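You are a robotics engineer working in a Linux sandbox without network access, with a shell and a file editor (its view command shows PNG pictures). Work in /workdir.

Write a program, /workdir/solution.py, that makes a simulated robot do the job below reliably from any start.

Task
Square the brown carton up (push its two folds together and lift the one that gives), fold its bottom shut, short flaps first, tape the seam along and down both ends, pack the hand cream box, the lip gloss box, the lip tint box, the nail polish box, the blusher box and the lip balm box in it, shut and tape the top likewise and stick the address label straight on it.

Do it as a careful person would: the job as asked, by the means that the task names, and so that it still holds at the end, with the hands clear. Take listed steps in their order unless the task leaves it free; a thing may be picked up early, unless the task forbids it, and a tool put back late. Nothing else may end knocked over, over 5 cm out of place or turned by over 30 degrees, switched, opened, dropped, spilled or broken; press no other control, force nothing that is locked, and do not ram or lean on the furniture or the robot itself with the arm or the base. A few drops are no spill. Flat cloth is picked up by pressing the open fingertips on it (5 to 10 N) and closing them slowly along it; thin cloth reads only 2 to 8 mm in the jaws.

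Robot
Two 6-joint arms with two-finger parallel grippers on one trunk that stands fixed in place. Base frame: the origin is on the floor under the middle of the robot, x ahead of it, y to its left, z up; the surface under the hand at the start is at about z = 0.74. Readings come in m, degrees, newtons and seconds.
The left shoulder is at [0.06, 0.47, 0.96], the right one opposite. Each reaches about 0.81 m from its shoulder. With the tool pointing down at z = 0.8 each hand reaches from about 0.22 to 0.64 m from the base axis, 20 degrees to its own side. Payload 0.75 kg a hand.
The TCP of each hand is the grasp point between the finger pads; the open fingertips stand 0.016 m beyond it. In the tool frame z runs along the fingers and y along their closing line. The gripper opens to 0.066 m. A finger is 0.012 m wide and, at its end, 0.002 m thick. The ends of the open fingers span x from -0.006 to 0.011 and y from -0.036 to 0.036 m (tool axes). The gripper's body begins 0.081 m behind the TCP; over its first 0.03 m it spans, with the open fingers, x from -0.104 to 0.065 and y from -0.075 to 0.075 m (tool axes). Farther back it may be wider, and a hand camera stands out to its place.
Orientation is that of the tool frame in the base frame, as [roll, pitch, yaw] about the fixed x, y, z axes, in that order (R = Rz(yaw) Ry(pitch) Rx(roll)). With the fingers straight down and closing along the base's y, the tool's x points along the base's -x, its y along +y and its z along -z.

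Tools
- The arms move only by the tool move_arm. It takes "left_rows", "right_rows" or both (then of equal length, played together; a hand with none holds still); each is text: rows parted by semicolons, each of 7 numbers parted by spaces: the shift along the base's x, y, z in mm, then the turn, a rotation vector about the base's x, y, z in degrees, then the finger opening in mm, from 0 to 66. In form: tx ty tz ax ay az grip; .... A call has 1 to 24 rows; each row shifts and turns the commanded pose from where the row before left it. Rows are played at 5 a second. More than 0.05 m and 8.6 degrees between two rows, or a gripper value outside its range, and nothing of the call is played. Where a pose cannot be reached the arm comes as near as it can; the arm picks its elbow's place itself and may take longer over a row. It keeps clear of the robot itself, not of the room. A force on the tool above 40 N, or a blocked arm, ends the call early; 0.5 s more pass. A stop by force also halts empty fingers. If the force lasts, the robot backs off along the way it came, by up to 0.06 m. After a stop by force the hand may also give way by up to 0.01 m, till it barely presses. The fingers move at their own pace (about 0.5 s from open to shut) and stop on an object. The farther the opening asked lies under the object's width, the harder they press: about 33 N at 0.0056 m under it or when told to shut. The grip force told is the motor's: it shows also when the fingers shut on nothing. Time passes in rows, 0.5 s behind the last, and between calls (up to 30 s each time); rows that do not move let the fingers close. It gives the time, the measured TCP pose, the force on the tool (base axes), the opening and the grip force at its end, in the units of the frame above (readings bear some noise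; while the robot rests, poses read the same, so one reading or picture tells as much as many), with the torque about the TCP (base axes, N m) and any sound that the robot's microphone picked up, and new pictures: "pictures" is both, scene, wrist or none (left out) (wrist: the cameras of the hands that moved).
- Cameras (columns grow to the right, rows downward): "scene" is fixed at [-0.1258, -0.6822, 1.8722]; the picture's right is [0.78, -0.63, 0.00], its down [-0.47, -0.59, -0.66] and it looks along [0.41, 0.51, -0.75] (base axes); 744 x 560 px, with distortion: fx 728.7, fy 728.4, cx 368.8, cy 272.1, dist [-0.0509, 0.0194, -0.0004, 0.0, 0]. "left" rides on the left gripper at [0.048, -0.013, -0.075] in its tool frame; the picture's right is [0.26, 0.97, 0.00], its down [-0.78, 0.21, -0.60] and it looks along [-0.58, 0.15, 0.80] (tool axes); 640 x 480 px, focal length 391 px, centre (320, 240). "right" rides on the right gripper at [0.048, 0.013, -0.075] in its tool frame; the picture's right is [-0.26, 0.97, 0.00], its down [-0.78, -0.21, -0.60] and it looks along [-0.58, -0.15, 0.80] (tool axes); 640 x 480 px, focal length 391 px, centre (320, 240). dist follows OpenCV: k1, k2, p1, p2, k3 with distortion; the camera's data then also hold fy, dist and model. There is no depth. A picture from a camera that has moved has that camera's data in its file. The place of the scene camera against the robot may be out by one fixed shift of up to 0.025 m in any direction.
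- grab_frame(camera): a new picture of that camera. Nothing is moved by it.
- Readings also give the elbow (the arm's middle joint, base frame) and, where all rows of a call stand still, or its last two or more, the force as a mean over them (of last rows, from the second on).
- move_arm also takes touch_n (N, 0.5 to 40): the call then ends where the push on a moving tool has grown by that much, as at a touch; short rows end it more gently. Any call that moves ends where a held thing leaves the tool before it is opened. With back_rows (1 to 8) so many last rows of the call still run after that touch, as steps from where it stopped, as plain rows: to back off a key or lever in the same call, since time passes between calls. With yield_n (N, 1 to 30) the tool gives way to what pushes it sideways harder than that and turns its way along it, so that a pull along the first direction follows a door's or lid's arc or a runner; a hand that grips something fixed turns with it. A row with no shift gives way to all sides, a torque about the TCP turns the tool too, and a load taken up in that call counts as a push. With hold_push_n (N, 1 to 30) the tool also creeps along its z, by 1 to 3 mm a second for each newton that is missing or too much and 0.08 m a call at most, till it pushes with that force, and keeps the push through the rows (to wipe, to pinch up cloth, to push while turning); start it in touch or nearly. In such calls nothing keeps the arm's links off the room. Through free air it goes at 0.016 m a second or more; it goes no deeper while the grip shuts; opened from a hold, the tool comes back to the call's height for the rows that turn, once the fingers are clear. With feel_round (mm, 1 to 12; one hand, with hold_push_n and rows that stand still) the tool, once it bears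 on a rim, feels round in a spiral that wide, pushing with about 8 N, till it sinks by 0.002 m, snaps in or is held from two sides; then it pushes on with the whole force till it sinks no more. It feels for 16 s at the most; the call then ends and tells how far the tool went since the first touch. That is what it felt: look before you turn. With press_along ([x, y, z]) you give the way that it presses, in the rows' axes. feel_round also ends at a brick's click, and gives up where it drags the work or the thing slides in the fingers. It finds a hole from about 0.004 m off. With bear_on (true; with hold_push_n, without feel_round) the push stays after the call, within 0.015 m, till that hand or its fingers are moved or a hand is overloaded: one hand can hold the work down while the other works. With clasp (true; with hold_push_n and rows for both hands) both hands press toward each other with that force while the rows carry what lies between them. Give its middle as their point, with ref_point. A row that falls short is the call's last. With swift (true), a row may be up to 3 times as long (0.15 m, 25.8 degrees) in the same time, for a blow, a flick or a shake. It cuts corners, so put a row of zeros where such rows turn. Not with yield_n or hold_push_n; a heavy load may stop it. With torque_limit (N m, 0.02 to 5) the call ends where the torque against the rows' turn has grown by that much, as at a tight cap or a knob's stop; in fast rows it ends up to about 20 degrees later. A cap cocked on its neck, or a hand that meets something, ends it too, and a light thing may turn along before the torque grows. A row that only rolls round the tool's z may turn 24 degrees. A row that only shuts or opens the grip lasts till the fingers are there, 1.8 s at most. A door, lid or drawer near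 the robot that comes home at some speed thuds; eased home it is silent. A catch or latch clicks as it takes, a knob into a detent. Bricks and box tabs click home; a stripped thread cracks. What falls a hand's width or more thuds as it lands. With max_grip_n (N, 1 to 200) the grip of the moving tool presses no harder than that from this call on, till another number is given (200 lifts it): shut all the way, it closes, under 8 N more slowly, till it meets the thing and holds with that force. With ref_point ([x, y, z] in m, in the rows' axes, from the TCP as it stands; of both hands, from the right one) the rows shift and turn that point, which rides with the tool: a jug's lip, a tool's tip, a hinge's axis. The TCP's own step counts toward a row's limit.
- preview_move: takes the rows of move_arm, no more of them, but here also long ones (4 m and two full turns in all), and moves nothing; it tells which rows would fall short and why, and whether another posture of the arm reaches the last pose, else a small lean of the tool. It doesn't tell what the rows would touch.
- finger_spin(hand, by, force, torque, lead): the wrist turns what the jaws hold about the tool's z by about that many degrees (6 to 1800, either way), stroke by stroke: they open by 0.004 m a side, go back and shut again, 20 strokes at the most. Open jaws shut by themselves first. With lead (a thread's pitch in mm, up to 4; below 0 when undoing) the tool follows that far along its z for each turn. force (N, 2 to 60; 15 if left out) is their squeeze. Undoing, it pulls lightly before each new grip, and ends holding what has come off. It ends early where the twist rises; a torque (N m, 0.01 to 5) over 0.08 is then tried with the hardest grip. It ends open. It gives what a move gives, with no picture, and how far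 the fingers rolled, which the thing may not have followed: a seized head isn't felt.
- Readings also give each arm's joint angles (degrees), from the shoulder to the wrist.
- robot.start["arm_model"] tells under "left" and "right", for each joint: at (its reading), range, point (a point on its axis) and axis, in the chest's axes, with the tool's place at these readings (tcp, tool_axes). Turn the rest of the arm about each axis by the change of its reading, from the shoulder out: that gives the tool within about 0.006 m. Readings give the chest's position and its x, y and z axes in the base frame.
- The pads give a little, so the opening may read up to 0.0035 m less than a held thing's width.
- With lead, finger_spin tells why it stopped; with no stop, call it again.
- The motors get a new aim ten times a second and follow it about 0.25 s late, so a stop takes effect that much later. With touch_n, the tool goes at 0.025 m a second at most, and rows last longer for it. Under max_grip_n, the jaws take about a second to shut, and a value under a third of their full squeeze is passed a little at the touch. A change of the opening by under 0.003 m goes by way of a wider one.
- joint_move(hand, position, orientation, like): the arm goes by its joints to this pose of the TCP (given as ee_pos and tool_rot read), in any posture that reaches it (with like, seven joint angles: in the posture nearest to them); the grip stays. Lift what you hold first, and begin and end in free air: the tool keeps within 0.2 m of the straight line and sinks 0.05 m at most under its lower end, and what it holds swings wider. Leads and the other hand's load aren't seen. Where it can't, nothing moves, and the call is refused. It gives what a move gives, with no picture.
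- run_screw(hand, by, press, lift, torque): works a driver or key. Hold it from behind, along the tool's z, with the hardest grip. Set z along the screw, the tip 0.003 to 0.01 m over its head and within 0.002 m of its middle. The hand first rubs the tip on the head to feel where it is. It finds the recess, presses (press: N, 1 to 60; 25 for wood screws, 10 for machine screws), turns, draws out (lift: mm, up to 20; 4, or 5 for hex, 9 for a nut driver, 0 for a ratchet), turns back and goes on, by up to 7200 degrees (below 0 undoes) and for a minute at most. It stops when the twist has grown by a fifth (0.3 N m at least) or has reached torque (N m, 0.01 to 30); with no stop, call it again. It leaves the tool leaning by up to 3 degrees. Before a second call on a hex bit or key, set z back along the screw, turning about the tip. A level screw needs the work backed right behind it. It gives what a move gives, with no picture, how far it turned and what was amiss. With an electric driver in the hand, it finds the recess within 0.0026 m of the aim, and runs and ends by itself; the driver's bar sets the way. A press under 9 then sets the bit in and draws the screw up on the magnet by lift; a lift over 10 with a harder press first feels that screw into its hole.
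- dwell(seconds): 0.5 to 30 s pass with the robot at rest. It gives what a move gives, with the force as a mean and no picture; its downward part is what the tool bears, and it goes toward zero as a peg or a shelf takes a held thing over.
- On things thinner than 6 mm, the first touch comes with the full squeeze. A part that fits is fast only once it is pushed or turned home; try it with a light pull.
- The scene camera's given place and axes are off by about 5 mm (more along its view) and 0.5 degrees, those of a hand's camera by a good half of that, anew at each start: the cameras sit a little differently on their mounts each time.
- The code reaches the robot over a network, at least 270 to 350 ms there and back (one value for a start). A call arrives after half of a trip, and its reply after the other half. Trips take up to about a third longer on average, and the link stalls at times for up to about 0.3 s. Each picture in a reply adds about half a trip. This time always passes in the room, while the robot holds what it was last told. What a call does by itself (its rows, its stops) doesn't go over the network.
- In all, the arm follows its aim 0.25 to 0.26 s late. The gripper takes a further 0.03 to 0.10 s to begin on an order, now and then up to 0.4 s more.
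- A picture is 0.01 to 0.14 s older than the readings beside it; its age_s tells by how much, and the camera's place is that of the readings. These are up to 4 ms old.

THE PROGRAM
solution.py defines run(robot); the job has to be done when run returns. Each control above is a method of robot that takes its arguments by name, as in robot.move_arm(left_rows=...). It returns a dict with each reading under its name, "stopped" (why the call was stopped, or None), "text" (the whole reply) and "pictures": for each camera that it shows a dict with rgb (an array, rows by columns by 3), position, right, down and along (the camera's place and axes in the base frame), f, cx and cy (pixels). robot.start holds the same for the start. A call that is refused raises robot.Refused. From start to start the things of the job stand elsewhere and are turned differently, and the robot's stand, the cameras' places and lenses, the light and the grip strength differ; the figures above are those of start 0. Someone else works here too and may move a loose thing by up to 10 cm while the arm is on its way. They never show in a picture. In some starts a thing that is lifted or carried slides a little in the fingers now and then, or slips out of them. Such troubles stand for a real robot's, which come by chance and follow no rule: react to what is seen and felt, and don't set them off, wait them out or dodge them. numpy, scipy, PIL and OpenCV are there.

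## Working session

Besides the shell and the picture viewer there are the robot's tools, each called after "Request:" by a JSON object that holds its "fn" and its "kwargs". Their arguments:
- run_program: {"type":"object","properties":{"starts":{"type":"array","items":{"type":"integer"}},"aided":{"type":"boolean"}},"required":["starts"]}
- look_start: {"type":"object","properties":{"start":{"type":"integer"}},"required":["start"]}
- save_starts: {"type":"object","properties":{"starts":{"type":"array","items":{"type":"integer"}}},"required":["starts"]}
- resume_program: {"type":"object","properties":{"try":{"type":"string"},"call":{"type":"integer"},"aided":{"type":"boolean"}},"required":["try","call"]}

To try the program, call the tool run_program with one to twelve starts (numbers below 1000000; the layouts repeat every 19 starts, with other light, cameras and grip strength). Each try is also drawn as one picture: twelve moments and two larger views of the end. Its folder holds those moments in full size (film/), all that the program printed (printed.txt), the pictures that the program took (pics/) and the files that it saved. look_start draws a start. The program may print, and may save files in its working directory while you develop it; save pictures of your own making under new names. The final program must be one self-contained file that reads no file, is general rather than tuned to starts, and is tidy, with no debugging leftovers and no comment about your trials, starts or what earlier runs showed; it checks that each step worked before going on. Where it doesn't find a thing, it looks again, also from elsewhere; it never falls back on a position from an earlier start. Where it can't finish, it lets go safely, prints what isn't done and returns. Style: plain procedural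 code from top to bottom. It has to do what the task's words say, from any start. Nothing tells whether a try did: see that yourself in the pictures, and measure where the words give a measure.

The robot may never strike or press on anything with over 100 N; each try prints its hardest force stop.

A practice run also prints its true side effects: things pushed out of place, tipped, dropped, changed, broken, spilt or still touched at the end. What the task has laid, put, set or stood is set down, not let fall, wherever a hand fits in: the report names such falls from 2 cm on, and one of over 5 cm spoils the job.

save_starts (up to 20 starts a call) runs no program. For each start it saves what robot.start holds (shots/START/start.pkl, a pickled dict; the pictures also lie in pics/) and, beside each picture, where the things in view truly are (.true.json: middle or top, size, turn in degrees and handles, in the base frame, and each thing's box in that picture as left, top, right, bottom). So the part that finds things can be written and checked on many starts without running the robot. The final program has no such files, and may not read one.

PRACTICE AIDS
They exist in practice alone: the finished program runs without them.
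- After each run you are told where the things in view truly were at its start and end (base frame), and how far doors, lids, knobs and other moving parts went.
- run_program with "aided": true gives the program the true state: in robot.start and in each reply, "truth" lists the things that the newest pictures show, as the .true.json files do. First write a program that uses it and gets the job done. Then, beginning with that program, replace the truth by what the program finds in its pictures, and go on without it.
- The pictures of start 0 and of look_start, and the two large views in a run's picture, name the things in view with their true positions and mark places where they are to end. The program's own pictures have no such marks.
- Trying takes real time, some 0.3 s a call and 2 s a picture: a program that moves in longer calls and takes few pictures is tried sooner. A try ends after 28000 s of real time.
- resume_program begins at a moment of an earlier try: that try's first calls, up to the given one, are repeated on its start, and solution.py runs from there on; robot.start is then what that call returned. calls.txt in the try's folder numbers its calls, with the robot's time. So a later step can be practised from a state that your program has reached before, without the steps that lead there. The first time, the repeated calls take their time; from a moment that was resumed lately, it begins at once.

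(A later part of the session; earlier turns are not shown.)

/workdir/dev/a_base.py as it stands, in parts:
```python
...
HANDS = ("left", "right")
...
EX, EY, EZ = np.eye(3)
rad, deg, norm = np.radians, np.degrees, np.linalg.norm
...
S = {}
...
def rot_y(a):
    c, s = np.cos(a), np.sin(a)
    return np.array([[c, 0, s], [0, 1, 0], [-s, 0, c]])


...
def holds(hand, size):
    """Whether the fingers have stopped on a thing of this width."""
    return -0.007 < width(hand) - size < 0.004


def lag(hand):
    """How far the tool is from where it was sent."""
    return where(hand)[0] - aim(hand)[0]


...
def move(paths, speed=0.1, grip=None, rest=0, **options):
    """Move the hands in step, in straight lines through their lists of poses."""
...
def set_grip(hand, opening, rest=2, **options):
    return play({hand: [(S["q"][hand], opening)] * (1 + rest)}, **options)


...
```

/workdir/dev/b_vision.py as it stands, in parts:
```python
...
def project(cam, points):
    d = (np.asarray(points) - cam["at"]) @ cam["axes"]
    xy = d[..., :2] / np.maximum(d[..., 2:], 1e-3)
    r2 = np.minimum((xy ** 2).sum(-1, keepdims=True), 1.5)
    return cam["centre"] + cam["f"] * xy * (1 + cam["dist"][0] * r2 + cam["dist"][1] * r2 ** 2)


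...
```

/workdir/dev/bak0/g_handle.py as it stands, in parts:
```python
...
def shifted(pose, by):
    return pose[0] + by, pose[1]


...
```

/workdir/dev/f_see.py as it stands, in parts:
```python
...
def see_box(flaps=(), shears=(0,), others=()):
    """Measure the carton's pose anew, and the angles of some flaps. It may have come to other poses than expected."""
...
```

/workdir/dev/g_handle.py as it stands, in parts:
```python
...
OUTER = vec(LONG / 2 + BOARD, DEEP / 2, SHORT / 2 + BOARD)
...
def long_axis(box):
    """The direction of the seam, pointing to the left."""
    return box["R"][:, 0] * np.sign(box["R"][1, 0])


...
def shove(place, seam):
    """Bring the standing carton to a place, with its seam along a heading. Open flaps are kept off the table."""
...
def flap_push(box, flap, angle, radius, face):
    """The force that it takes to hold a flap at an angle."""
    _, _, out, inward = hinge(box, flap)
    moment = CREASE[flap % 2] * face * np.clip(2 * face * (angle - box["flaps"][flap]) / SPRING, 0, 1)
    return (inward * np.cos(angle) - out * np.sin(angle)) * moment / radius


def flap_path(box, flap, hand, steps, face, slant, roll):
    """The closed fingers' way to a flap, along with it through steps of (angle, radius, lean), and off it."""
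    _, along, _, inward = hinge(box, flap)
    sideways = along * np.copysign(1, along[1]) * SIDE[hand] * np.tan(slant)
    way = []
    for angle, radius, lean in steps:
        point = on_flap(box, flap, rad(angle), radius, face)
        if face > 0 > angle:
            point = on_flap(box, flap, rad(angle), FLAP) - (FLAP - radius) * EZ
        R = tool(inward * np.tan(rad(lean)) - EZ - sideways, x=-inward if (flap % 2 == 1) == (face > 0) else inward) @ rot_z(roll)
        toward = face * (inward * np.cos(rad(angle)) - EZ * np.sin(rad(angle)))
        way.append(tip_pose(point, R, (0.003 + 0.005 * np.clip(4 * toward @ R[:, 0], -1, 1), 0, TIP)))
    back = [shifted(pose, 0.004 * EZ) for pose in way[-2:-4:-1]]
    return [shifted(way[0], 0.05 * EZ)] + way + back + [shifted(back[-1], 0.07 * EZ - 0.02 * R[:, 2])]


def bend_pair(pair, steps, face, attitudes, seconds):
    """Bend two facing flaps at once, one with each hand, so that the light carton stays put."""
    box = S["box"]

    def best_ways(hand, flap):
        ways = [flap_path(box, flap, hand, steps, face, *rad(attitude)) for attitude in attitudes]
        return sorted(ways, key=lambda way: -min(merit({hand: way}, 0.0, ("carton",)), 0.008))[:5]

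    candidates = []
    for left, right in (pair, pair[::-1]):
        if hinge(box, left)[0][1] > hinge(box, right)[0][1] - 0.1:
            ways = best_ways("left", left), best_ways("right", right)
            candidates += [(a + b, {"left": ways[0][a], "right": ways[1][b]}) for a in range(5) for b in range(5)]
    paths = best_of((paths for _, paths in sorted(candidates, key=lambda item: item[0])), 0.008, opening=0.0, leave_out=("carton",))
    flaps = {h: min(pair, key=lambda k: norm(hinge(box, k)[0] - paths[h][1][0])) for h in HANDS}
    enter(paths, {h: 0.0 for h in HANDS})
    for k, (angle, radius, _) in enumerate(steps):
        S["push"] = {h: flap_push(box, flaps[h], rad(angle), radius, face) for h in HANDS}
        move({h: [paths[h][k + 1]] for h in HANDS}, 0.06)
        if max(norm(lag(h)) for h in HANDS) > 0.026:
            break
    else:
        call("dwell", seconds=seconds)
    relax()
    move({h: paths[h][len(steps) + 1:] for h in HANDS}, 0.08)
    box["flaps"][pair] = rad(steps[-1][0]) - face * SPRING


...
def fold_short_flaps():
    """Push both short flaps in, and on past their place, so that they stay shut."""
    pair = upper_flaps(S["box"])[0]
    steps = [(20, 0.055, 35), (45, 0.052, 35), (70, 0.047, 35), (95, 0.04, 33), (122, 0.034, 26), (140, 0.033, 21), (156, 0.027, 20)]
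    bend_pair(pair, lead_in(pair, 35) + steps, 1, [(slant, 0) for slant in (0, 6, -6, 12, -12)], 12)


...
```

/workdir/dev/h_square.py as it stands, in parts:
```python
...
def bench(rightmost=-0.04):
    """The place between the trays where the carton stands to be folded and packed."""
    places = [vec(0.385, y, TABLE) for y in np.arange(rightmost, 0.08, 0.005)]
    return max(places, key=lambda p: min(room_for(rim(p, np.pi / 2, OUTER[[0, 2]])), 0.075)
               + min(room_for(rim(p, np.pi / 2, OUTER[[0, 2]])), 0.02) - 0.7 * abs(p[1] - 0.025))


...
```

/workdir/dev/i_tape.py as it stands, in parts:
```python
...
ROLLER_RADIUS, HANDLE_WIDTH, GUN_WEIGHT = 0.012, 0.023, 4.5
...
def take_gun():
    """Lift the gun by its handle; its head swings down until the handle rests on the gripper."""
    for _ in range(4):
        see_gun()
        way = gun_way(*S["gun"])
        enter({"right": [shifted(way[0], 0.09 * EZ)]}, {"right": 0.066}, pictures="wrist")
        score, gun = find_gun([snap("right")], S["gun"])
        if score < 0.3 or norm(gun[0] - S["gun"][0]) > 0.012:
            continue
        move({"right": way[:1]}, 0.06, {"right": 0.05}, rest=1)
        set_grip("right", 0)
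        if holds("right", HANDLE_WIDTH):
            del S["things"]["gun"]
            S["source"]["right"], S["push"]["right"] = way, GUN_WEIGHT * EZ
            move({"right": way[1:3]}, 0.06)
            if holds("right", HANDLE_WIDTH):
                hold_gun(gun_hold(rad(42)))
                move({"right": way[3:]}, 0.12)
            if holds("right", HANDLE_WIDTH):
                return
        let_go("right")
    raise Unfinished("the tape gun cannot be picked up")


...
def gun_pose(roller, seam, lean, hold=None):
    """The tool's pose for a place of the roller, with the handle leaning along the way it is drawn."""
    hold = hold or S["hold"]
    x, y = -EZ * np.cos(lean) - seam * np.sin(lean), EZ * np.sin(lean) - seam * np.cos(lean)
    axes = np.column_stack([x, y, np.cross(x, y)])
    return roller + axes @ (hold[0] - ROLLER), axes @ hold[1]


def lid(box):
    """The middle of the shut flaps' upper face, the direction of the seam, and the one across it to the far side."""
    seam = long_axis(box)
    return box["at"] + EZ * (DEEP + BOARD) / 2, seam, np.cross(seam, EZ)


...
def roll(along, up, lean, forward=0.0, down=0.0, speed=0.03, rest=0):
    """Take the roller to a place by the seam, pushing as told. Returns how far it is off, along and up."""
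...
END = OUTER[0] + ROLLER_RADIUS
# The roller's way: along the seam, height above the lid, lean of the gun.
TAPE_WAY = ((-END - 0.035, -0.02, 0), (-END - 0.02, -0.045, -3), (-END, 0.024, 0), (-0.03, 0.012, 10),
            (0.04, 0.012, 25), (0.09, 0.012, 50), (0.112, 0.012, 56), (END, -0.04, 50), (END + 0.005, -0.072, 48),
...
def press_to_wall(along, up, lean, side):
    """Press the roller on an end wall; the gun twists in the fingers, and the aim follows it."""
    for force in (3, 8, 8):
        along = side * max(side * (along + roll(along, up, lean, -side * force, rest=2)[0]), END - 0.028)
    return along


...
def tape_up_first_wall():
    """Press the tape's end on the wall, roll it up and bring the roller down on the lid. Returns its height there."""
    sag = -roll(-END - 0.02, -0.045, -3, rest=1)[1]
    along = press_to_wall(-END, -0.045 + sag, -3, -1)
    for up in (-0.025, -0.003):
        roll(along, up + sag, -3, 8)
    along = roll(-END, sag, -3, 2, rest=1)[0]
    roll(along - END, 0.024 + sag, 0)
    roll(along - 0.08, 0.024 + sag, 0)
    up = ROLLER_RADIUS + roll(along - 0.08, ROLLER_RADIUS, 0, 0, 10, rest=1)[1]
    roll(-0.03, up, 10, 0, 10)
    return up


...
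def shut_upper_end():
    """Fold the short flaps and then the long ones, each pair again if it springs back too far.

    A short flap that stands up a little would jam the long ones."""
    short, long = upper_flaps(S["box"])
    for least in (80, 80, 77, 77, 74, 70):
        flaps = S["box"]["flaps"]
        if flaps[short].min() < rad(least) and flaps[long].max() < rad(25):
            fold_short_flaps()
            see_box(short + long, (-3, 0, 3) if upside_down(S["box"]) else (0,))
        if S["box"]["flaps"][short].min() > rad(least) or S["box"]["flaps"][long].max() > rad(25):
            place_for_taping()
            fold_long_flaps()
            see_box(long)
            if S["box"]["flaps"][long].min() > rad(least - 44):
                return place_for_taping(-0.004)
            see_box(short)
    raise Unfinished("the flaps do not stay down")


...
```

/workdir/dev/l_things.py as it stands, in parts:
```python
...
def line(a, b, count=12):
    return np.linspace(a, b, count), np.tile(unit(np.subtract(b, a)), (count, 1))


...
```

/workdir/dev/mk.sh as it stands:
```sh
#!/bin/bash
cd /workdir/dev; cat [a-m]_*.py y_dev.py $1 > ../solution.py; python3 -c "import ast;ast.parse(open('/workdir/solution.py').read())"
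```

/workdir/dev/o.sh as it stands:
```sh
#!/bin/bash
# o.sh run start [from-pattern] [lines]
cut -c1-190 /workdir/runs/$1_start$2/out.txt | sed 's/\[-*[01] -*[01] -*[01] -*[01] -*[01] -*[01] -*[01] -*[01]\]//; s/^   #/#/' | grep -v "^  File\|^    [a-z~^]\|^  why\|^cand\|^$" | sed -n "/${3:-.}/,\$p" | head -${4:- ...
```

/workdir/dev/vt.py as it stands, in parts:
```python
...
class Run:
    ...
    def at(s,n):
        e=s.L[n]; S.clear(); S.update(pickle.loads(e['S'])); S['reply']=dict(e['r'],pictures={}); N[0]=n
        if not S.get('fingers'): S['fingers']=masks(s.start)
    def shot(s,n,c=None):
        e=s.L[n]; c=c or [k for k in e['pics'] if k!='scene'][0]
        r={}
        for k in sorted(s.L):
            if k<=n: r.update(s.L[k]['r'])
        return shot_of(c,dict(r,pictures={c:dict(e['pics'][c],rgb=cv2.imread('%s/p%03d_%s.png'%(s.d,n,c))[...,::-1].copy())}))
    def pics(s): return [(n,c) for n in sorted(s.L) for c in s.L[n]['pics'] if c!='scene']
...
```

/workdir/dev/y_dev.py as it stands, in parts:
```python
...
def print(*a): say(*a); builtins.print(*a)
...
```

```bash
cd /workdir/dev; ls ../runs/057_start28/p4[2-5]*; python3 - <<'E'
import cv2,numpy as np,glob
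d='/workdir/runs/057_start28/'
fs=sorted(glob.glob(d+'p42[67]_*'))+sorted(glob.glob(d+'p45[01]_*'))[-1:]+[d+'film/11_1333s.png']
ims=[cv2.resize(cv2.imread(f),(800,600)) for f in fs]
while len(ims)%2: ims.append(ims[0]*0)
cv2.imwrite('/tmp/m.png',np.vstack([np.hstack(ims[k:k+2]) for k in range(0,len(ims),2)])); print(fs)
E
cat k_label.py
```

```text
../runs/057_start28/p425_left.png
../runs/057_start28/p425_right.png
../runs/057_start28/p426_left.png
../runs/057_start28/p427_right.png
../runs/057_start28/p429_right.png
../runs/057_start28/p438_left.png
../runs/057_start28/p451_left.png
../runs/057_start28/p451_right.png
['/workdir/runs/057_start28/p426_left.png', '/workdir/runs/057_start28/p427_right.png', '/workdir/runs/057_start28/p451_right.png', '/workdir/runs/057_start28/film/11_1333s.png']


# ---------------------------------------------------------------- the label

LABEL = vec(0.114, 0.076)
LABEL_PINCH, LABEL_ASIDE = 0.038, 0.015


def label_pinch(point, along, pitch, skew):
    """The right hand's pose with the label's near end between its fingertips; the label runs along and down."""
    ahead, up = along * np.cos(rad(pitch)) - EZ * np.sin(rad(pitch)), along * np.sin(rad(pitch)) + EZ * np.cos(rad(pitch))
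    return tip_pose(point, tool(ahead * np.cos(skew) + np.cross(EZ, along) * np.sin(skew), y=up))


def label_ways(skew):
    """The right hand's way to the label and off the feeder, and the one down to the carton and off it."""
    middle, along = S["label"][0], heading(S["label"][1])
    grasp = label_pinch(middle - LABEL_PINCH * along, along, 40, skew)
    top, seam, far = lid(S["box"])
    take = [shifted(grasp, up * EZ - back * along) for back, up in ((0.03, 0.03), (0.03, 0), (0, 0), (0.02, 0.02), (0.03, 0.12))]
    lay = [label_pinch(top - LABEL_ASIDE * far - back * seam + up * EZ, seam, 25, skew)
           for back, up in ((0.019, 0.13), (0.019, 0.06), (0.029, 0.035), (0.036, 0.012), (0.076, 0.02), (0.126, 0.052))]
    return take, lay


def take_label(take):
    """Pinch the end of the label that juts out of the feeder and peel it off."""
    enter({"right": take}, {"right": 0.03})
    move({"right": take[1:2]}, 0.05, rest=1)
    trim("right")
    move({"right": take[2:3]}, 0.04, rest=1)
    set_grip("right", 0)
    move({"right": take[3:]}, 0.04)
    along = heading(S["label"][1])
    hang = along * np.cos(0.9) - EZ * np.sin(0.9)
    S["held"]["right"] = np.array([[*((hang * d + np.cross(EZ, along) * w) @ take[2][1] + TIP * EZ), 0.022]
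                                   for d in (0.02, 0.075) for w in (-0.02, 0.02)])


def label_in_hand(shot):
    """Whether a picture shows white paper hanging from the right hand's fingertips."""
    (p, R), (_, seam, far) = aim("right"), lid(S["box"])
    points = np.array([p + TIP * R[:, 2] + d * (seam * np.cos(0.7) - EZ * np.sin(0.7)) + w * far
                       for d in np.linspace(0.02, 0.07, 8) for w in (-0.015, 0, 0.015, 0.025)])
    pixels = project(shot["camera"], points)
    white = (abs(sample(shot["warm"], pixels, 1.0)) < 0.22) & (sample(shot["light"], pixels, 0.0) > 4.4)
    return white.mean() > 0.3


def fetch_label():
    """Bring the label over the carton, with the left hand ready beside it. Returns the right hand's way down."""
    _, seam, far = lid(S["box"])
    for _ in range(3):
        park("left")
        see_label()
        skew = max(rad([-40, -47, -54, -60, -32, -24]),
                   key=lambda a: min(0.015, *(merit({"right": way}, leave_out=("carton",)) for way in label_ways(a))))
        take, lay = label_ways(skew)
        take_label(take)
        enter({"right": lay})
        ready = shifted(straddle(S["box"], 0.09, rad(35))[0], -LABEL_ASIDE * far)
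        enter({"left": [ready]}, {"left": 0.066}, pictures="wrist")
        if label_in_hand(snap("left")):
            return lay
        park("left")
        if not label_on_feeder():
            enter({"left": [ready]})
            return lay
        let_go("right")
    raise Unfinished("the label does not come off the feeder")


def stick_label():
    """Lay the label along the seam, far end first, and press it down from that end on."""
    top, seam, far = lid(S["box"])
    lay = fetch_label()
    press = [shifted(pose, -LABEL_ASIDE * far) for pose in straddle(S["box"], 0.04, rad(35))]
    move({"right": lay[1:4]}, 0.03, rest=1)
    move({"left": press[:2]}, 0.06, {"left": 0.05})
    S["push"]["left"] = -8 * EZ
    move({"left": press[2:]}, 0.04, rest=2)
    set_grip("right", 0.012)
    S["held"]["right"] = np.zeros((0, 4))
    move({"right": lay[4:]}, 0.03, rest=1)
    for along in (-0.028, -0.056, -0.085):
        relax()
        move({"left": [shifted(press[2], 0.015 * EZ + (along + 0.01) * seam)]}, 0.06)
        S["push"]["left"] = -8 * EZ
        move({"left": [shifted(press[2], along * seam)]}, 0.04, rest=2)
    relax()
    move({"left": press[:1]}, 0.06)
    score, x = find_block(both_views(top), vec(*LABEL / 2, 0.0001), top[2] + 0.001, [top - LABEL_ASIDE * far], 0.03,
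                          bearing(seam) + rad(np.arange(-20, 21, 4)))
    if score < 0.25 or abs(wrap(x[2] - bearing(seam))) > rad(10):
        raise Unfinished("the label does not lie straight on the carton")
```

View /tmp/m.png

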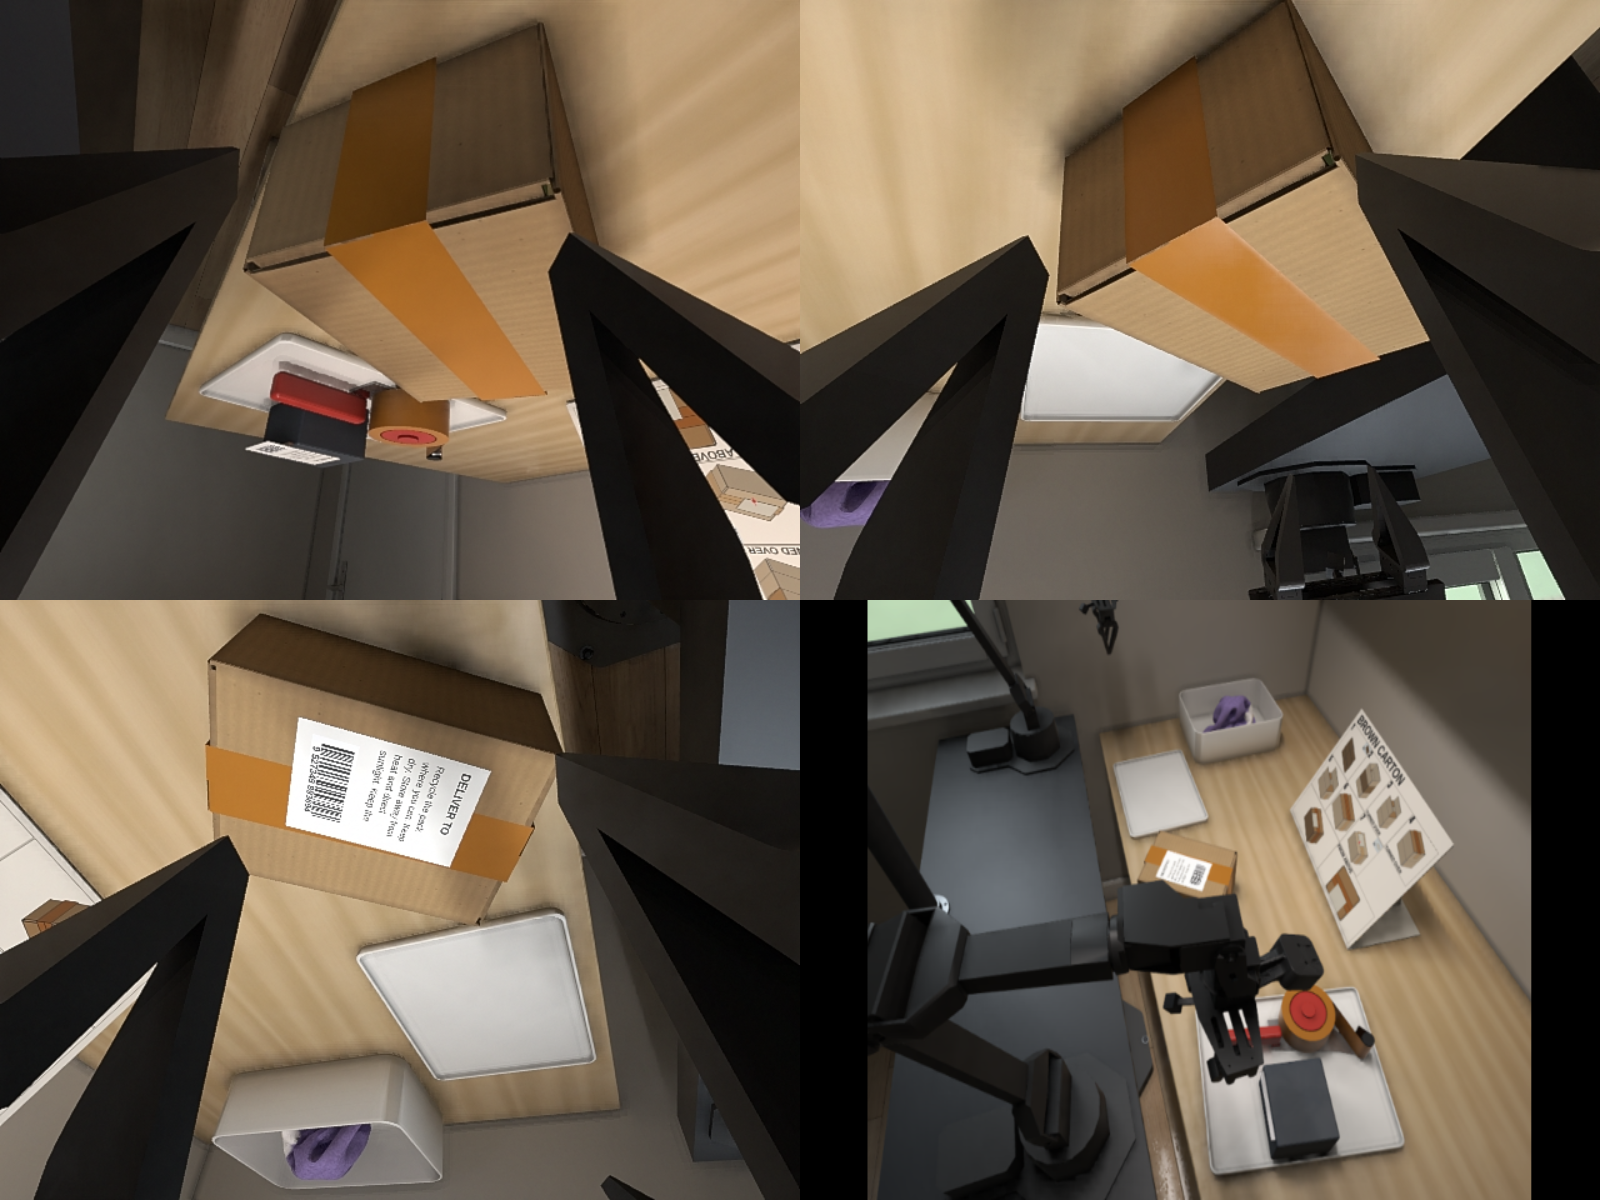

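```bash
cd /workdir/dev; cat > z34.py <<'E'
from vt import *
def wallview(run,n,c,side):
    r=Run(run); r.at(n+1); top,seam,far=lid(S['box']); shot=r.shot(n,c); end=side*seam
    d=np.arange(-0.01,0.105,0.00025); w=np.arange(-0.04,0.04,0.00025)
    P=top+OUTER[0]*end-d[:,None,None]*EZ+w[None,:,None]*far
    uv=project(shot['camera'],P).astype(np.float32)
    im=cv2.remap(shot['rgb'],uv[...,0],uv[...,1],cv2.INTER_CUBIC).astype(float)
    im=np.clip(im*200/np.percentile(im[60:400],97),0,255).astype(np.uint8)
    for k in range(0,100,10): cv2.line(im,(0,40+k*4),(12,40+k*4),(255,255,255),1)
    return im
if __name__=='__main__':
    r=Run('057_start28'); print([p for p in r.pics() if 185<p[0]<200]); r2=Run('057_start52'); print([p for p in r2.pics() if 150<p[0]<170 or p[0]>340])
    a=[p for p in r.pics() if 185<p[0]<200]
    ims=[wallview('057_start28',a[-2][0],'left',1),wallview('057_start28',426,'left',1),wallview('057_start28',a[-1][0],'right',-1),wallview('057_start28',427,'right',-1)]
    cv2.imwrite('/tmp/m.png',np.hstack(ims)[...,::-1])
E
python3 z34.py; ./o.sh 057 28 "STEP 4" 60 | grep "roll \[" | head -12; ./o.sh 057 28 "STEP 4" 90 | grep -n "taped\|CKPT"
```

```text
[(193, 'right'), (193, 'left'), (194, 'left'), (195, 'right')]
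[(164, 'right'), (164, 'left'), (165, 'left'), (166, 'right')]
#158 roll [-135 -45 -3] miss [-0 2] far 0 w 0.0217 
#159 roll [-115 -47 -3] miss [-1 -7] far 4 w 0.0216 
#160 roll [-116 -47 -3] miss [15 -8] far 9 w 0.0226 
#161 roll [-101 -47 -3] miss [2 -8] far 6 w 0.0229 
#162 roll [-99 -27 -3] miss [0 -10] far 4 w 0.0229 rip
#163 roll [-99 -5 -3] miss [0 -3] far 3 w 0.0229 rip
#164 roll [-115 -2 -3] miss [8 1] far 1 w 0.0221 
#165 roll [-107 22 0] miss [2 -8] far 1 w 0.0219 
#166 roll [-72 22 0] miss [1 -7] far 2 w 0.0219 
#167 roll [-72 12 0] miss [-1 0] far -1 w 0.0219 rip
#168 roll [-30 12 10] miss [-3 -0] far -1 w 0.022 rip, rip
#172 roll [40 12 25] miss [-6 -1] far -1 w 0.022 rip, rip, rip
63:   taped 1.00
64:   taped 1.00
65:   taped 1.00
66:   taped 1.00
67:CKPT s4 call 195 t 562.7
```

View /tmp/m.png

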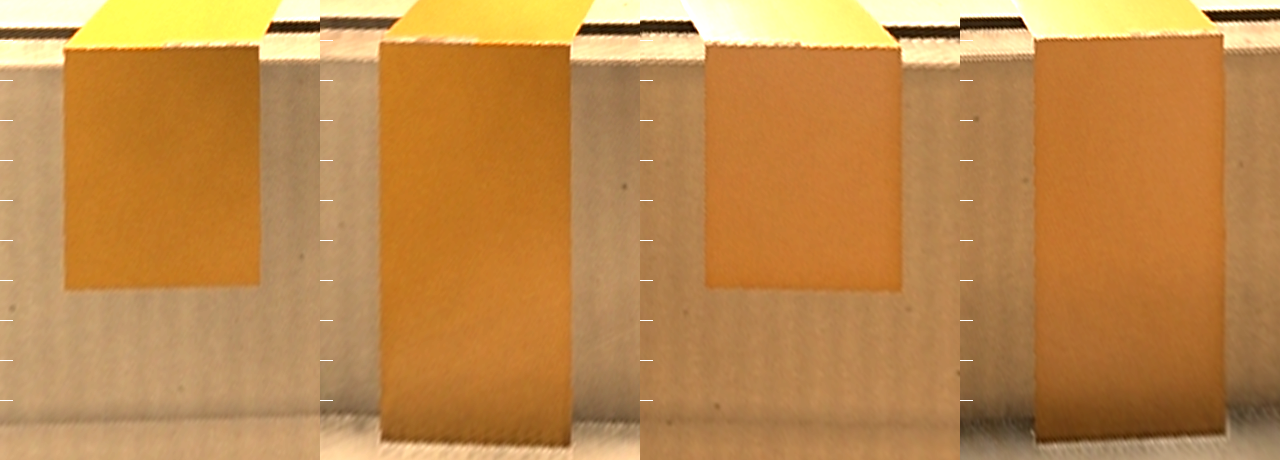

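```bash
cd /workdir/dev; python3 - <<'E'
import re
def sub(f,a,b,n=1):
    s=open(f).read(); assert s.count(a)>=1,(f,a); open(f,'w').write(s.replace(a,b) if n==0 else s.replace(a,b,n))
sub('g_handle.py','''def bend_pair(pair, steps, face, attitudes, seconds):
    """Bend two facing flaps at once, one with each hand, so that the light carton stays put."""''','''def bend_pair(pair, steps, face, attitudes, seconds):
    """Bend two facing flaps at once, one with each hand, so that the light carton stays put.

    Inside the carton, a finger that its flap holds up is pressed down the harder."""''')
sub('g_handle.py','''    for k, (angle, radius, _) in enumerate(steps):
        S["push"] = {h: flap_push(box, flaps[h], rad(angle), radius, face) for h in HANDS}
        move({h: [paths[h][k + 1]] for h in HANDS}, 0.06)
''','''    harder = {h: 0.0 for h in HANDS}
    for k, (angle, radius, _) in enumerate(steps):
        harder = {h: np.clip(harder[h] + 1000 * lag(h)[2], 0, 12) * (angle > 100) for h in HANDS}
        S["push"] = {h: flap_push(box, flaps[h], rad(angle), radius, face) - harder[h] * EZ for h in HANDS}
        move({h: [paths[h][k + 1]] for h in HANDS}, 0.06)
''')
sub('g_handle.py','(95, 0.04, 33), (122, 0.034, 26), (140, 0.033, 21), (156, 0.027, 20)]','(95, 0.04, 35), (130, 0.025, 30)] + [(151, 0.022, 24)] * 2')
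sub('g_handle.py','back = [shifted(pose, 0.004 * EZ) for pose in way[-2:-4:-1]]','back = [shifted(pose, 0.004 * EZ) for pose in way[-2:-4 - steps[:-1].count(steps[-1]):-1]]')
sub('i_tape.py','''        set_grip("right", 0)
        if holds("right", HANDLE_WIDTH):''','''        set_grip("right", 0, max_grip_n=23)
        if holds("right", HANDLE_WIDTH):''')
sub('i_tape.py','''move({"right": way[3:]}, 0.12)
            if holds("right", HANDLE_WIDTH):
                return''','''move({"right": way[3:]}, 0.12)
            if holds("right", HANDLE_WIDTH):
                return set_grip("right", 0, 0, max_grip_n=200)''')
sub('i_tape.py','''its head swings down until the handle rests on the gripper."""''','''in a light grip its head swings down until the handle rests on the gripper."""''')
sub('i_tape.py','''the way it is drawn."""
    hold = hold or S["hold"]''','''the way it is drawn.

    A gun that has hardly swung down in the fingers is held aslant, to keep the wrist bent."""
    hold = hold or S["hold"]
    slant = min(0, np.arctan2(hold[1][0, 2], -hold[1][2, 2]) - rad(34))''')
sub('i_tape.py','axes = np.column_stack([x, y, np.cross(x, y)])','axes = np.column_stack([x, y, np.cross(x, y)]) @ rot_y(slant)')
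sub('i_tape.py','(-END - 0.02, -0.045, -3)','(-END - 0.02, -0.036, -3)')
sub('i_tape.py','roll(-END - 0.02, -0.045, -3, rest=1)','roll(-END - 0.02, -0.036, -3, rest=1)')
sub('i_tape.py','press_to_wall(-END, -0.045 + sag, -3, -1)','press_to_wall(-END, -0.036 + sag, -3, -1)')
sub('i_tape.py','for up in (-0.025, -0.003):','for up in (-0.02, -0.003):')
sub('i_tape.py','''rad(25):
            fold_short_flaps()''','''rad(25):
            if abs(long_axis(S["box"])[0]) > 0.5:
                shove(bench(), rad(90))
                see_box()
            fold_short_flaps()''')
sub('k_label.py','for along in (-0.028, -0.056, -0.085):','for along in (-0.028, -0.056, -0.078, -0.098):')
sub('k_label.py','0.015 * EZ + (along + 0.01) * seam','0.015 * EZ + along * seam')
E
grep -n "0.036, -3" i_tape.py; cat allmock.sh; cat mock.py | head -70; ./mk.sh x40.py; GAMMA=27 ./allmock.sh 13 14 2>&1 | tail
```

```text
127:TAPE_WAY = ((-END - 0.035, -0.02, 0), (-END - 0.02, -0.036, -3), (-END, 0.024, 0), (-0.03, 0.012, 10),
178:    sag = -roll(-END - 0.02, -0.036, -3, rest=1)[1]
#!/bin/bash
cd /workdir/dev
one(){ MD=/tmp/mock$1 timeout 200 python3 mock.py $1 > /tmp/mock_$1.txt 2>&1; }
export -f one
echo ${@:-$(seq 0 18)} | tr ' ' '\n' | xargs -P 2 -I{} bash -c 'one {}'
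for k in ${@:-$(seq 0 18)}; do echo "$k: $(grep -v 'raise_fold\|^cand\|  why' /tmp/mock_$k.txt | sed 's/Not done: \([^;]*\).*/[\1]/; s/taping place/TP/; s/now -1.000//; s/drag to.*//; s/0.74 *\]/]/; s/CKPT end//' | uniq | tr -s ' \n' ' ' | cut -c1-420)"; done
"""kinematic mock: python3 mock.py <start> [ckpt.pkl]  runs ../solution.py in /tmp/mock"""
import sys,os,pickle,json,numpy as np,runpy,shutil
from scipy.spatial.transform import Rotation as Rot
D=os.environ.get('MD','/tmp/mock'); os.makedirs(D,exist_ok=True); os.chdir(D)
if os.path.exists('out.txt'): os.remove('out.txt')
G={}; exec(compile(open('/workdir/solution.py').read(),'/workdir/solution.py','exec'),G)
import glob
RES=G.get('RESUME') if len(sys.argv)<2 else None
if RES:
    d=glob.glob('/workdir/runs/%s'%RES[0])[0]; sys.argv.append(str(int(d.split('start')[-1])%19))
st=pickle.load(open(f'/workdir/shots/{sys.argv[1]}/start.pkl','rb'))
class Refused(Exception): pass
class Mock:
    Refused=Refused
    def __init__(s):
        s.start=st; s.cmd={h:G['read_pose'](h,st) for h in G['HANDS']}; s.q={h:G['read_joints'](h,st) for h in G['HANDS']}; s.t=0; s.w={h:0.066 for h in s.q}
        s.truth=json.load(open(f'/workdir/shots/{sys.argv[1]}/pics/000_scene.true.json'))['things']; s.trace=[]
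    def rep(s,pics=()):
        r={'stopped':None,'text':'','time_s':round(s.t,1),'truth':s.truth,'pictures':{c:st['pictures'][c] for c in pics}}
        for h in s.q:
            q=s.q[h]+G['sag'](h,s.q[h])-G['FRICTION']*G['S']['drag'][h]-G['give'](h,G['S']['q'][h],G['S']['push'][h]); p,R=G['fk'](h,q)
            r[h+'_ee_pos']=list(p); r[h+'_tool_rot']=list(Rot.from_matrix(R).as_euler('xyz',degrees=True)); r[h+'_joint angles']=list(np.insert(np.degrees(q*G['JOINT_SIGN'][h]),2,0))
            r[h+'_width']=s.w[h]; r[h+'_ft_force']=[0,0,0]; r[h+'_torque']=[0,0,0]; r[h+'_grip_force']=0
        return r
    def move_arm(s,pictures=None,**a):
        hs=[h for h in s.q if h+'_rows' in a]; rows={h:[np.array(x.split(),float) for x in a[h+'_rows'].split(';')] for h in hs}
        assert len({len(v) for v in rows.values()})==1 and len(rows[hs[0]])<=24
        for k in range(len(rows[hs[0]])):
            for h in hs:
                v=rows[h][k]; assert 0<=v[6]<=66.001
                p,R=s.cmd[h]; s.cmd[h]=(p+v[:3]/1000,Rot.from_rotvec(v[3:6],degrees=True).as_matrix()@R); s.w[h]=v[6]/1000
                q=G['ik'](h,*s.cmd[h],slack=0.15)
                if q is None: G['say']('MOCK unreachable',h,s.cmd[h][0])
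                else: s.q[h]=q
            s.t+=0.2; s.trace.append((G['N'][0]+1,dict(s.q),dict(s.w)))
        s.t+=0.9
        return s.rep({None:(),'scene':('scene',),'wrist':hs,'both':hs+['scene']}[pictures])
    def joint_move(s,hand,position,orientation,like):
        s.cmd[hand]=(np.array(position),Rot.from_euler('xyz',orientation,degrees=True).as_matrix()); s.q[hand]=G['solve'](hand,*s.cmd[hand]); s.t+=2.5
        return s.rep()
    def grab_frame(s,camera): return {'text':'','stopped':None,'pictures':{camera:st['pictures'][camera]},'truth':s.truth}
    def dwell(s,seconds): s.t+=seconds; return s.rep()
m=Mock(); G['MOCK']=True
if RES:
    if isinstance(RES[1],str): ck=pickle.load(open(d+'/ck_%s.pkl'%RES[1],'rb'))[1]
    else:
        e=[e for e in pickle.load(open(d+'/log.pkl','rb')) if e['n']==RES[1]][0]; ck=pickle.loads(e['S']); m.truth=e['r'].get('truth') or m.truth
    m.w=dict(ck['grip']); m.cmd=dict(ck['command']); m.q={h:G['solve'](h,*m.cmd[h]) for h in m.q}; m.t=1
    G['S'].update(ck); m.start=m.rep()
else:
    t=[t for t in m.truth if t['name']=='brown carton']
    if t: pl=np.array([*t[0]['centre'][:2],np.radians(t[0]['yaw'])])
    else:
        t=[t for t in m.truth if t['name']=='brown carton inside'][0]; a=np.radians(t['yaw']); c=t.get('centre') or t['top']; pl=np.array([c[0]-0.042*np.sin(a),c[1]+0.042*np.cos(a),a])
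    G['calibrate']=lambda shots,place:({h:(np.zeros(6),np.zeros(6)) for h in G['HANDS']},pl,[99]*9)
    G['search_flat']=lambda *a:(pl,100)
exec(open('/workdir/dev/mock_stubs.txt').read(),G); G['LAYOUT']=json.load(open('/workdir/dev/all_things.json'))[sys.argv[1]]
G['run'](m); pickle.dump(m.trace,open('trace.pkl','wb'))
print(''.join(l for l in open('out.txt') if not l.startswith(('   T',' #','CKPT','    cpu','=== ','SEEN','PUT','off')) or l.startswith('CKPT end')))
13:  TP [0.37 0.006 ] 150 room 0.005 TP [0.385 0.018 ] 150 room 0.017 call 405 t 1031.6 
14:  TP [ 0.385 -0.006 ] 150 room 0.019 TP [ 0.385 -0.006 ] 150 room 0.026 call 396 t 1005.2 
```

```bash
cd /workdir/dev; python3 - <<'E'
def sub(f,a,b,n=1):
    s=open(f).read(); assert s.count(a)>=1,(f,a); open(f,'w').write(s.replace(a,b,n))
sub('g_handle.py','way[-2:-4 - steps[:-1].count(steps[-1]):-1]','way[-2:-5:-1]')
sub('g_handle.py','(130, 0.025, 30)] + [(151, 0.022, 24)] * 2','(130, 0.025, 30), (148, 0.022, 25), (151, 0.022, 24)]')
E
echo "FIRST,LAST,RESUME=3,5,('057_start35','s2')" > x41.py; grep CKPT ../runs/057_start35/out.txt; ./mk.sh x41.py; timeout 200 python3 mock.py | tail -5
```

```text
CKPT s0 call 14 t 50.4
CKPT s1 call 19 t 97.0
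CKPT s2 call 73 t 226.4
CKPT end call 206 t 606.2
taping place [ 0.4   -0.006  0.74 ] 150 room 0.010 now -1.000
CKPT end call 173 t 259.8
```

Request:
{"fn": "resume_program", "kwargs": {"try": "057_start35", "call": 73, "aided": true}}

```text
start 35: the program ran to its end; ended at 663 s after 156 calls; force stops 0; side effects: none; picture: runs/058_start35/film.png
truly, at the start (base frame, m): brown carton middle [0.353, 0.156, 0.742], turned -98.0 degrees; hand cream box middle [0.517, 0.44, 0.762], turned -92.0 degrees; brown carton inside top [0.311, 0.161, 0.813], turned -98.0 degrees; lip gloss box middle [0.52, 0.515, 0.758], turned -92.0 degrees; lip tint box middle [0.375, 0.37, 0.759], turned -92.0 degrees; nail polish box middle [0.515, 0.366, 0.762], turned -92.0 degrees; blusher box middle [0.378, 0.445, 0.757], turned -92.0 degrees; lip balm box middle [0.38, 0.52, 0.758], turned -92.0 degrees; address label middle [0.391, -0.328, 0.82], turned -99.0 degrees; brown carton back bottom flap middle [0.252, 0.028, 0.751], turned to 0.0 degrees (shut 90.0, open 0.0); brown carton back wall middle [0.335, 0.017, 0.751], turned to 178.0 degrees (shut 90.0, open 0.0); brown carton right bottom flap middle [0.251, -0.002, 0.744], turned to -0.0 degrees (shut 90.0, open 0.0); brown carton right wall middle [0.331, -0.013, 0.744], turned to 2.0 degrees (shut 90.0, open 0.0); brown carton back top flap middle [0.418, 0.006, 0.751], turned to 0.0 degrees (shut 90.0, open 0.0); brown carton right top flap middle [0.41, -0.023, 0.744], turned to -0.0 degrees (shut 90.0, open 0.0); brown carton front bottom flap middle [0.27, 0.167, 0.742], turned to 0.0 degrees (shut 90.0, open 0.0)
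truly, at the end (base frame, m): brown carton middle [0.365, -0.066, 0.859], turned -30.0 degrees; hand cream box middle [0.517, 0.44, 0.762], turned -92.0 degrees; brown carton inside top [0.401, -0.004, 0.901], turned -30.0 degrees; lip gloss box middle [0.52, 0.515, 0.758], turned -92.0 degrees; lip tint box middle [0.375, 0.37, 0.759], turned -92.0 degrees; nail polish box middle [0.515, 0.366, 0.762], turned -92.0 degrees; blusher box middle [0.378, 0.445, 0.757], turned -92.0 degrees; lip balm box middle [0.38, 0.52, 0.758], turned -92.0 degrees; address label middle [0.391, -0.328, 0.82], turned -99.0 degrees; label feeder middle [0.417, -0.332, 0.782], turned -99.0 degrees; white goods tray middle [0.447, 0.443, 0.746], turned -92.0 degrees; white tool tray middle [0.446, -0.266, 0.746], turned -99.0 degrees
truly, parts that move: brown carton back bottom flap turns from 90 (shut) to 0 (open) degrees: 0 at the start, -13.1 to 90.3 on the way, 90.3 at the end; brown carton back wall turns from 90 (shut) to 0 (open) degrees: 178 at the start, 45 to 178 on the way, 91.8 at the end; brown carton right bottom flap turns from 90 (shut) to 0 (open) degrees: -0 at the start, -0 to 146.7 on the way, 90 at the end; brown carton right wall turns from 90 (shut) to 0 (open) degrees: 2 at the start, 2 to 135 on the way, 88.2 at the end; brown carton back top flap turns from 90 (shut) to 0 (open) degrees: 0 at the start, 0 to 0 on the way, 0 at the end; brown carton right top flap turns from 90 (shut) to 0 (open) degrees: -0 at the start, -0 to 0.6 on the way, 0.5 at the end; brown carton front bottom flap turns from 90 (shut) to 0 (open) degrees: 0 at the start, 0 to 90.4 on the way, 90.3 at the end; brown carton left bottom flap turns from 90 (shut) to 0 (open) degrees: 0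 at the start, 0 to 146.8 on the way, 90 at the end
Stopped: the tape does not hold the seam. Not done: tape the bottom.
```

```bash
cd /workdir/dev; ./o.sh 058 35 "STEP 3" 140 | grep -v "fit\|best\|clasp" | cut -c1-130 | head -100
```

```text
=== STEP 3 fold the bottom
#75 bend_pair l[-1 0 -0] r[-0 0 5] box [383 73 859] X-89/-0 Yz-90 sh90 
#76 bend_pair l[-1 2 -1] r[0 -1 4] box [383 73 859] X-89/0 Yz-90 sh90 
#77 bend_pair l[1 3 -1] r[3 -3 4] box [384 73 859] X-89/-0 Yz-90 sh90 [0 18 0 20 0 0 0 -1]
#78 bend_pair l[0 1 -0] r[3 -2 7] box [384 73 859] X-89/0 Yz-90 sh90 [0 40 0 46 0 0 0 -1]
#79 bend_pair l[2 4 -2] r[3 -3 6] box [384 73 859] X-90/-0 Yz-90 sh90 [0 62 0 71 0 0 0 -1]
#80 bend_pair l[-0 -2 2] r[0 2 9] box [382 73 859] X-90/-0 Yz-90 sh91 [0 82 0 93 0 0 0 -1]
#81 bend_pair l[1 2 -1] r[1 -3 -1] box [382 72 859] X-90/0 Yz-90 sh91 [0 134 0 135 0 0 0 -1]
#82 bend_pair l[-2 -3 -1] r[-0 -0 -1] box [380 72 859] X-90/0 Yz-90 sh90 [0 145 0 145 0 0 0 -1]
#83 bend_pair l[-3 -3 -0] r[-1 0 -1] box [379 72 859] X-90/0 Yz-90 sh90 [0 147 0 146 0 0 0 -1]
#85 bend_pair l[-0 -0 -3] r[-0 0 -1] box [380 71 859] X-90/0 Yz-90 sh90 [0 89 0 89 0 0 0 -1]
SEEN #86 shut_upper_end box [379 72 860] X-90 Yz-90 sh89 [0 90 0 90 0 0 0 0]
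#86    true box [380 71 859] X-90/0 Yz-90 sh90 [0 89 0 89 0 0 0 -1]
taping place [ 0.4   -0.006  0.74 ] 150 room 0.010 now -1.000
SEEN #95 place_for_taping box [411 9 860] X-35 Yz-90 sh89 [0 90 0 90 0 0 0 0]
#95    true box [416 11 859] X-33/-0 Yz-90 sh87 [2 89 0 89 0 1 0 -1]
SEEN #102 place_for_taping box [403 1 860] X-31 Yz-90 sh89 [0 90 0 90 0 0 0 0]
#102    true box [405 2 859] X-29/-0 Yz-90 sh87 [2 89 0 89 0 1 0 -1]
#105 bend_pair l[1 1 2] r[1 -1 3] box [405 2 859] X-29/-0 Yz-90 sh87 [2 89 0 89 0 1 0 -1]
#106 bend_pair l[1 1 -0] r[0 -2 1] box [405 1 859] X-30/0 Yz-90 sh87 [2 89 2 89 0 1 0 -1]
#107 bend_pair l[5 5 2] r[0 -2 3] box [405 0 859] X-30/-0 Yz-90 sh87 [20 89 16 89 0 1 0 -1]
#108 bend_pair l[-3 -3 2] r[2 -1 5] box [403 -0 859] X-30/-0 Yz-90 sh89 [45 89 46 89 0 1 0 -1]
#109 bend_pair l[0 0 2] r[-0 -1 3] box [403 -1 859] X-30/-0 Yz-90 sh89 [68 89 67 89 0 1 0 -1]
#110 bend_pair l[-1 -2 2] r[-0 1 4] box [403 -0 859] X-30/-0 Yz-90 sh89 [87 90 90 90 0 1 0 -1]
#112 bend_pair l[-2 -2 -5] r[-0 -0 -2] box [402 -0 859] X-30/0 Yz-90 sh89 [53 89 53 89 0 1 0 -1]
SEEN #113 shut_upper_end box [399 0 860] X-31 Yz-90 sh89 [54 90 48 90 0 0 0 0]
#113    true box [402 -0 859] X-30/0 Yz-90 sh89 [53 89 53 89 0 1 0 -1]
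CKPT s3 call 113 t 343.0
=== STEP 4 tape the bottom
#115 gun 0.70 ('[448 -199 774]', '-10.2', ('[-3 -0]', -9.0))
#116 gun 0.44 ('[448 -200 774]', '-9.1', ('[-3 -1]', -9.0))
#117 take_gun r[-0 2 1] w 0.0499 ([0.449, -0.195, 0.774], -9.0, 0)
#119 take_gun r[-1 -1 -7] w 0.0218 ([0.485, -0.201, 0.888], -10.0, 40)
#121 take_gun r[0 0 -1] w 0.0218 ([0.366, -0.292, 1.023], -140.0, 49)
#123 draw_tape r[-2 -0 2] box [402 -0 859] X-30/0 Yz-90 sh89 [53 89 53 89 0 1 0 -1]
#124 HOLD 0.51 gamma 49 [-40 -17 -11]
   hold gamma 50 tip [-40. -19.  -7.] twist 0 roller [ 0.542 -0.051  0.892] tilt 98
#125 draw_tape l[-2 0 -3] box [402 -0 859] X-30/-0 Yz-90 sh89 [56 89 57 89 0 1 0 -1]
#126 draw_tape l[-3 -0 0] box [402 0 859] X-30/-0 Yz-90 sh88 [89 90 90 90 0 1 0 -1]
#127 roll [-135 -36 -3] miss [-1 1] far -1 w 0.0217 
   hold gamma 49 tip [-39. -19.  -8.] twist 0 roller [ 0.52  -0.066  0.876] tilt 91
#127  box [402 -0 859] X-30/-0 Yz-90 sh88 [90 90 90 90 0 1 0 -1]
#128 roll [-115 -37 -3] miss [-1 -10] far 3 w 0.0217 
[129] heard: rip
#129 roll [-116 -37 -3] miss [9 -11] far 6 w 0.022 rip
#130 roll [-107 -37 -3] miss [6 -10] far 6 w 0.0225 
[131] heard: rip
#131 roll [-101 -21 -3] miss [3 -13] far 5 w 0.0227 rip
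[132] heard: rip
#132 roll [-101 -4 -3] miss [3 -3] far 4 w 0.0227 rip
#133 roll [-115 -1 -3] miss [8 0] far 2 w 0.0222 
   hold gamma 50 tip [-41. -19.  -8.] twist -3 roller [ 0.506 -0.053  0.905] tilt 92
#133  box [402 -0 859] X-30/-0 Yz-90 sh88 [90 90 90 90 0 1 0 -1]
#134 roll [-107 23 0] miss [2 -11] far 2 w 0.0217 
#135 roll [-72 23 0] miss [-1 -8] far 2 w 0.0217 
[136] heard: rip
#136 roll [-72 12 0] miss [-3 1] far -1 w 0.0214 rip
   hold gamma 50 tip [-42. -18.  -8.] twist -0 roller [ 0.468 -0.033  0.921] tilt 92
#136  box [402 -0 859] X-30/-0 Yz-90 sh88 [90 90 90 90 0 1 0 -1]
[137] heard: rip, rip
#137 roll [-30 13 10] miss [-7 -1] far -1 w 0.0214 rip, rip
#138 draw_tape l[-0 -1 -2] box [403 1 859] X-30/-0 Yz-90 sh88 [90 90 90 90 0 1 0 -1]
#139 draw_tape l[-0 1 1] box [403 1 859] X-30/-0 Yz-90 sh88 [90 90 90 90 0 1 0 -1]
#140 draw_tape l[1 1 0] box [402 1 859] X-30/-0 Yz-90 sh88 [90 90 90 90 0 1 0 -1]
[141] heard: rip, rip, rip
#141 roll [40 13 25] miss [-9 -2] far -1 w 0.0214 rip, rip, rip
[142] heard: rip, rip, rip
#142 roll [90 13 50] miss [-6 -3] far -1 w 0.0214 rip, rip, rip
[143] heard: rip
#143 roll [112 13 56] miss [6 -18] far -3 w 0.0214 rip
#144 roll [115 -2 56] miss [2 -7] far -1 w 0.0214 
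#145 roll [115 -2 56] miss [0 -6] far -0 w 0.0214 
[146] heard: rip
#146 roll [115 -2 56] miss [-13 -6] far 4 w 0.0228 rip
#147 roll [103 -2 56] miss [-1 -16] far 2 w 0.0231 
[148] heard: rip
#148 roll [101 -20 54] miss [-1 -15] far 2 w 0.0231 rip
[149] heard: snap
#149 roll [101 -34 50] miss [-1 -11] far 2 w 0.0231 snap
#150 roll [120 -36 50] miss [2 -2] far -1 w 0.0229 
#151 roll [150 -60 26] miss [-0 -9] far 1 w 0.0225 
#152 roll [150 40 25] miss [1 -0] far -2 w 0.0224 
#153 draw_tape l[1 -1 -3] box [403 -0 859] X-30/-0 Yz-90 sh88 [90 90 90 90 0 1 0 -1]
#155 draw_tape r[3 -0 -6] box [403 -0 859] X-30/0 Yz-90 sh88 [90 90 90 90 0 1 0 -1]
#157 put_gun_back r[-0 -1 -1] w 0.0219 ([0.488, -0.203, 0.887], -15.0, 44)
#158 put_gun_back r[2 0 3] w 0.022 ([0.466, -0.196, 0.822], -11.0, 20)
#159 put_gun_back r[-0 0 0] w 0.0218 ([0.453, -0.194, 0.774], -10.0, 0)
#161 rise r[0 -0 -3] box [403 -1 859] X-29/-0 Yz-90 sh88 [90 90 90 90 1 1 0 -1]
SEEN #162 tape_seam box [400 -0 860] X-31 Yz-90 sh89 [90 90 90 90 0 0 0 0]
#162    true box [403 -0 859] X-30/-0 Yz-90 sh88 [90 90 90 90 1 1 0 -1]
   taped 1.00
   taped 1.00
   taped 0.50
   taped 1.00
SEEN #165 tape_seam box [400 0 860] X-31 Yz-90 sh89 [63 90 72 90 0 0 0 0]
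#165    true box [403 -0 859] X-30/-0 Yz-90 sh88 [90 90 90 90 1 1 0 -1]
taping place [ 0.4   -0.006  0.74 ] 150 room 0.010 now 0.004
SEEN #172 place_for_taping box [400 -5 860] X-31 Yz-90 sh89 [63 90 72 90 0 0 0 0]
#172    true box [403 -4 859] X-30/-0 Yz-90 sh88 [90 90 90 90 1 0 0 -1]
#174 gun 0.69 ('[451 -198 774]', '-11.1', ('[-4 -1]', -10.0))
```

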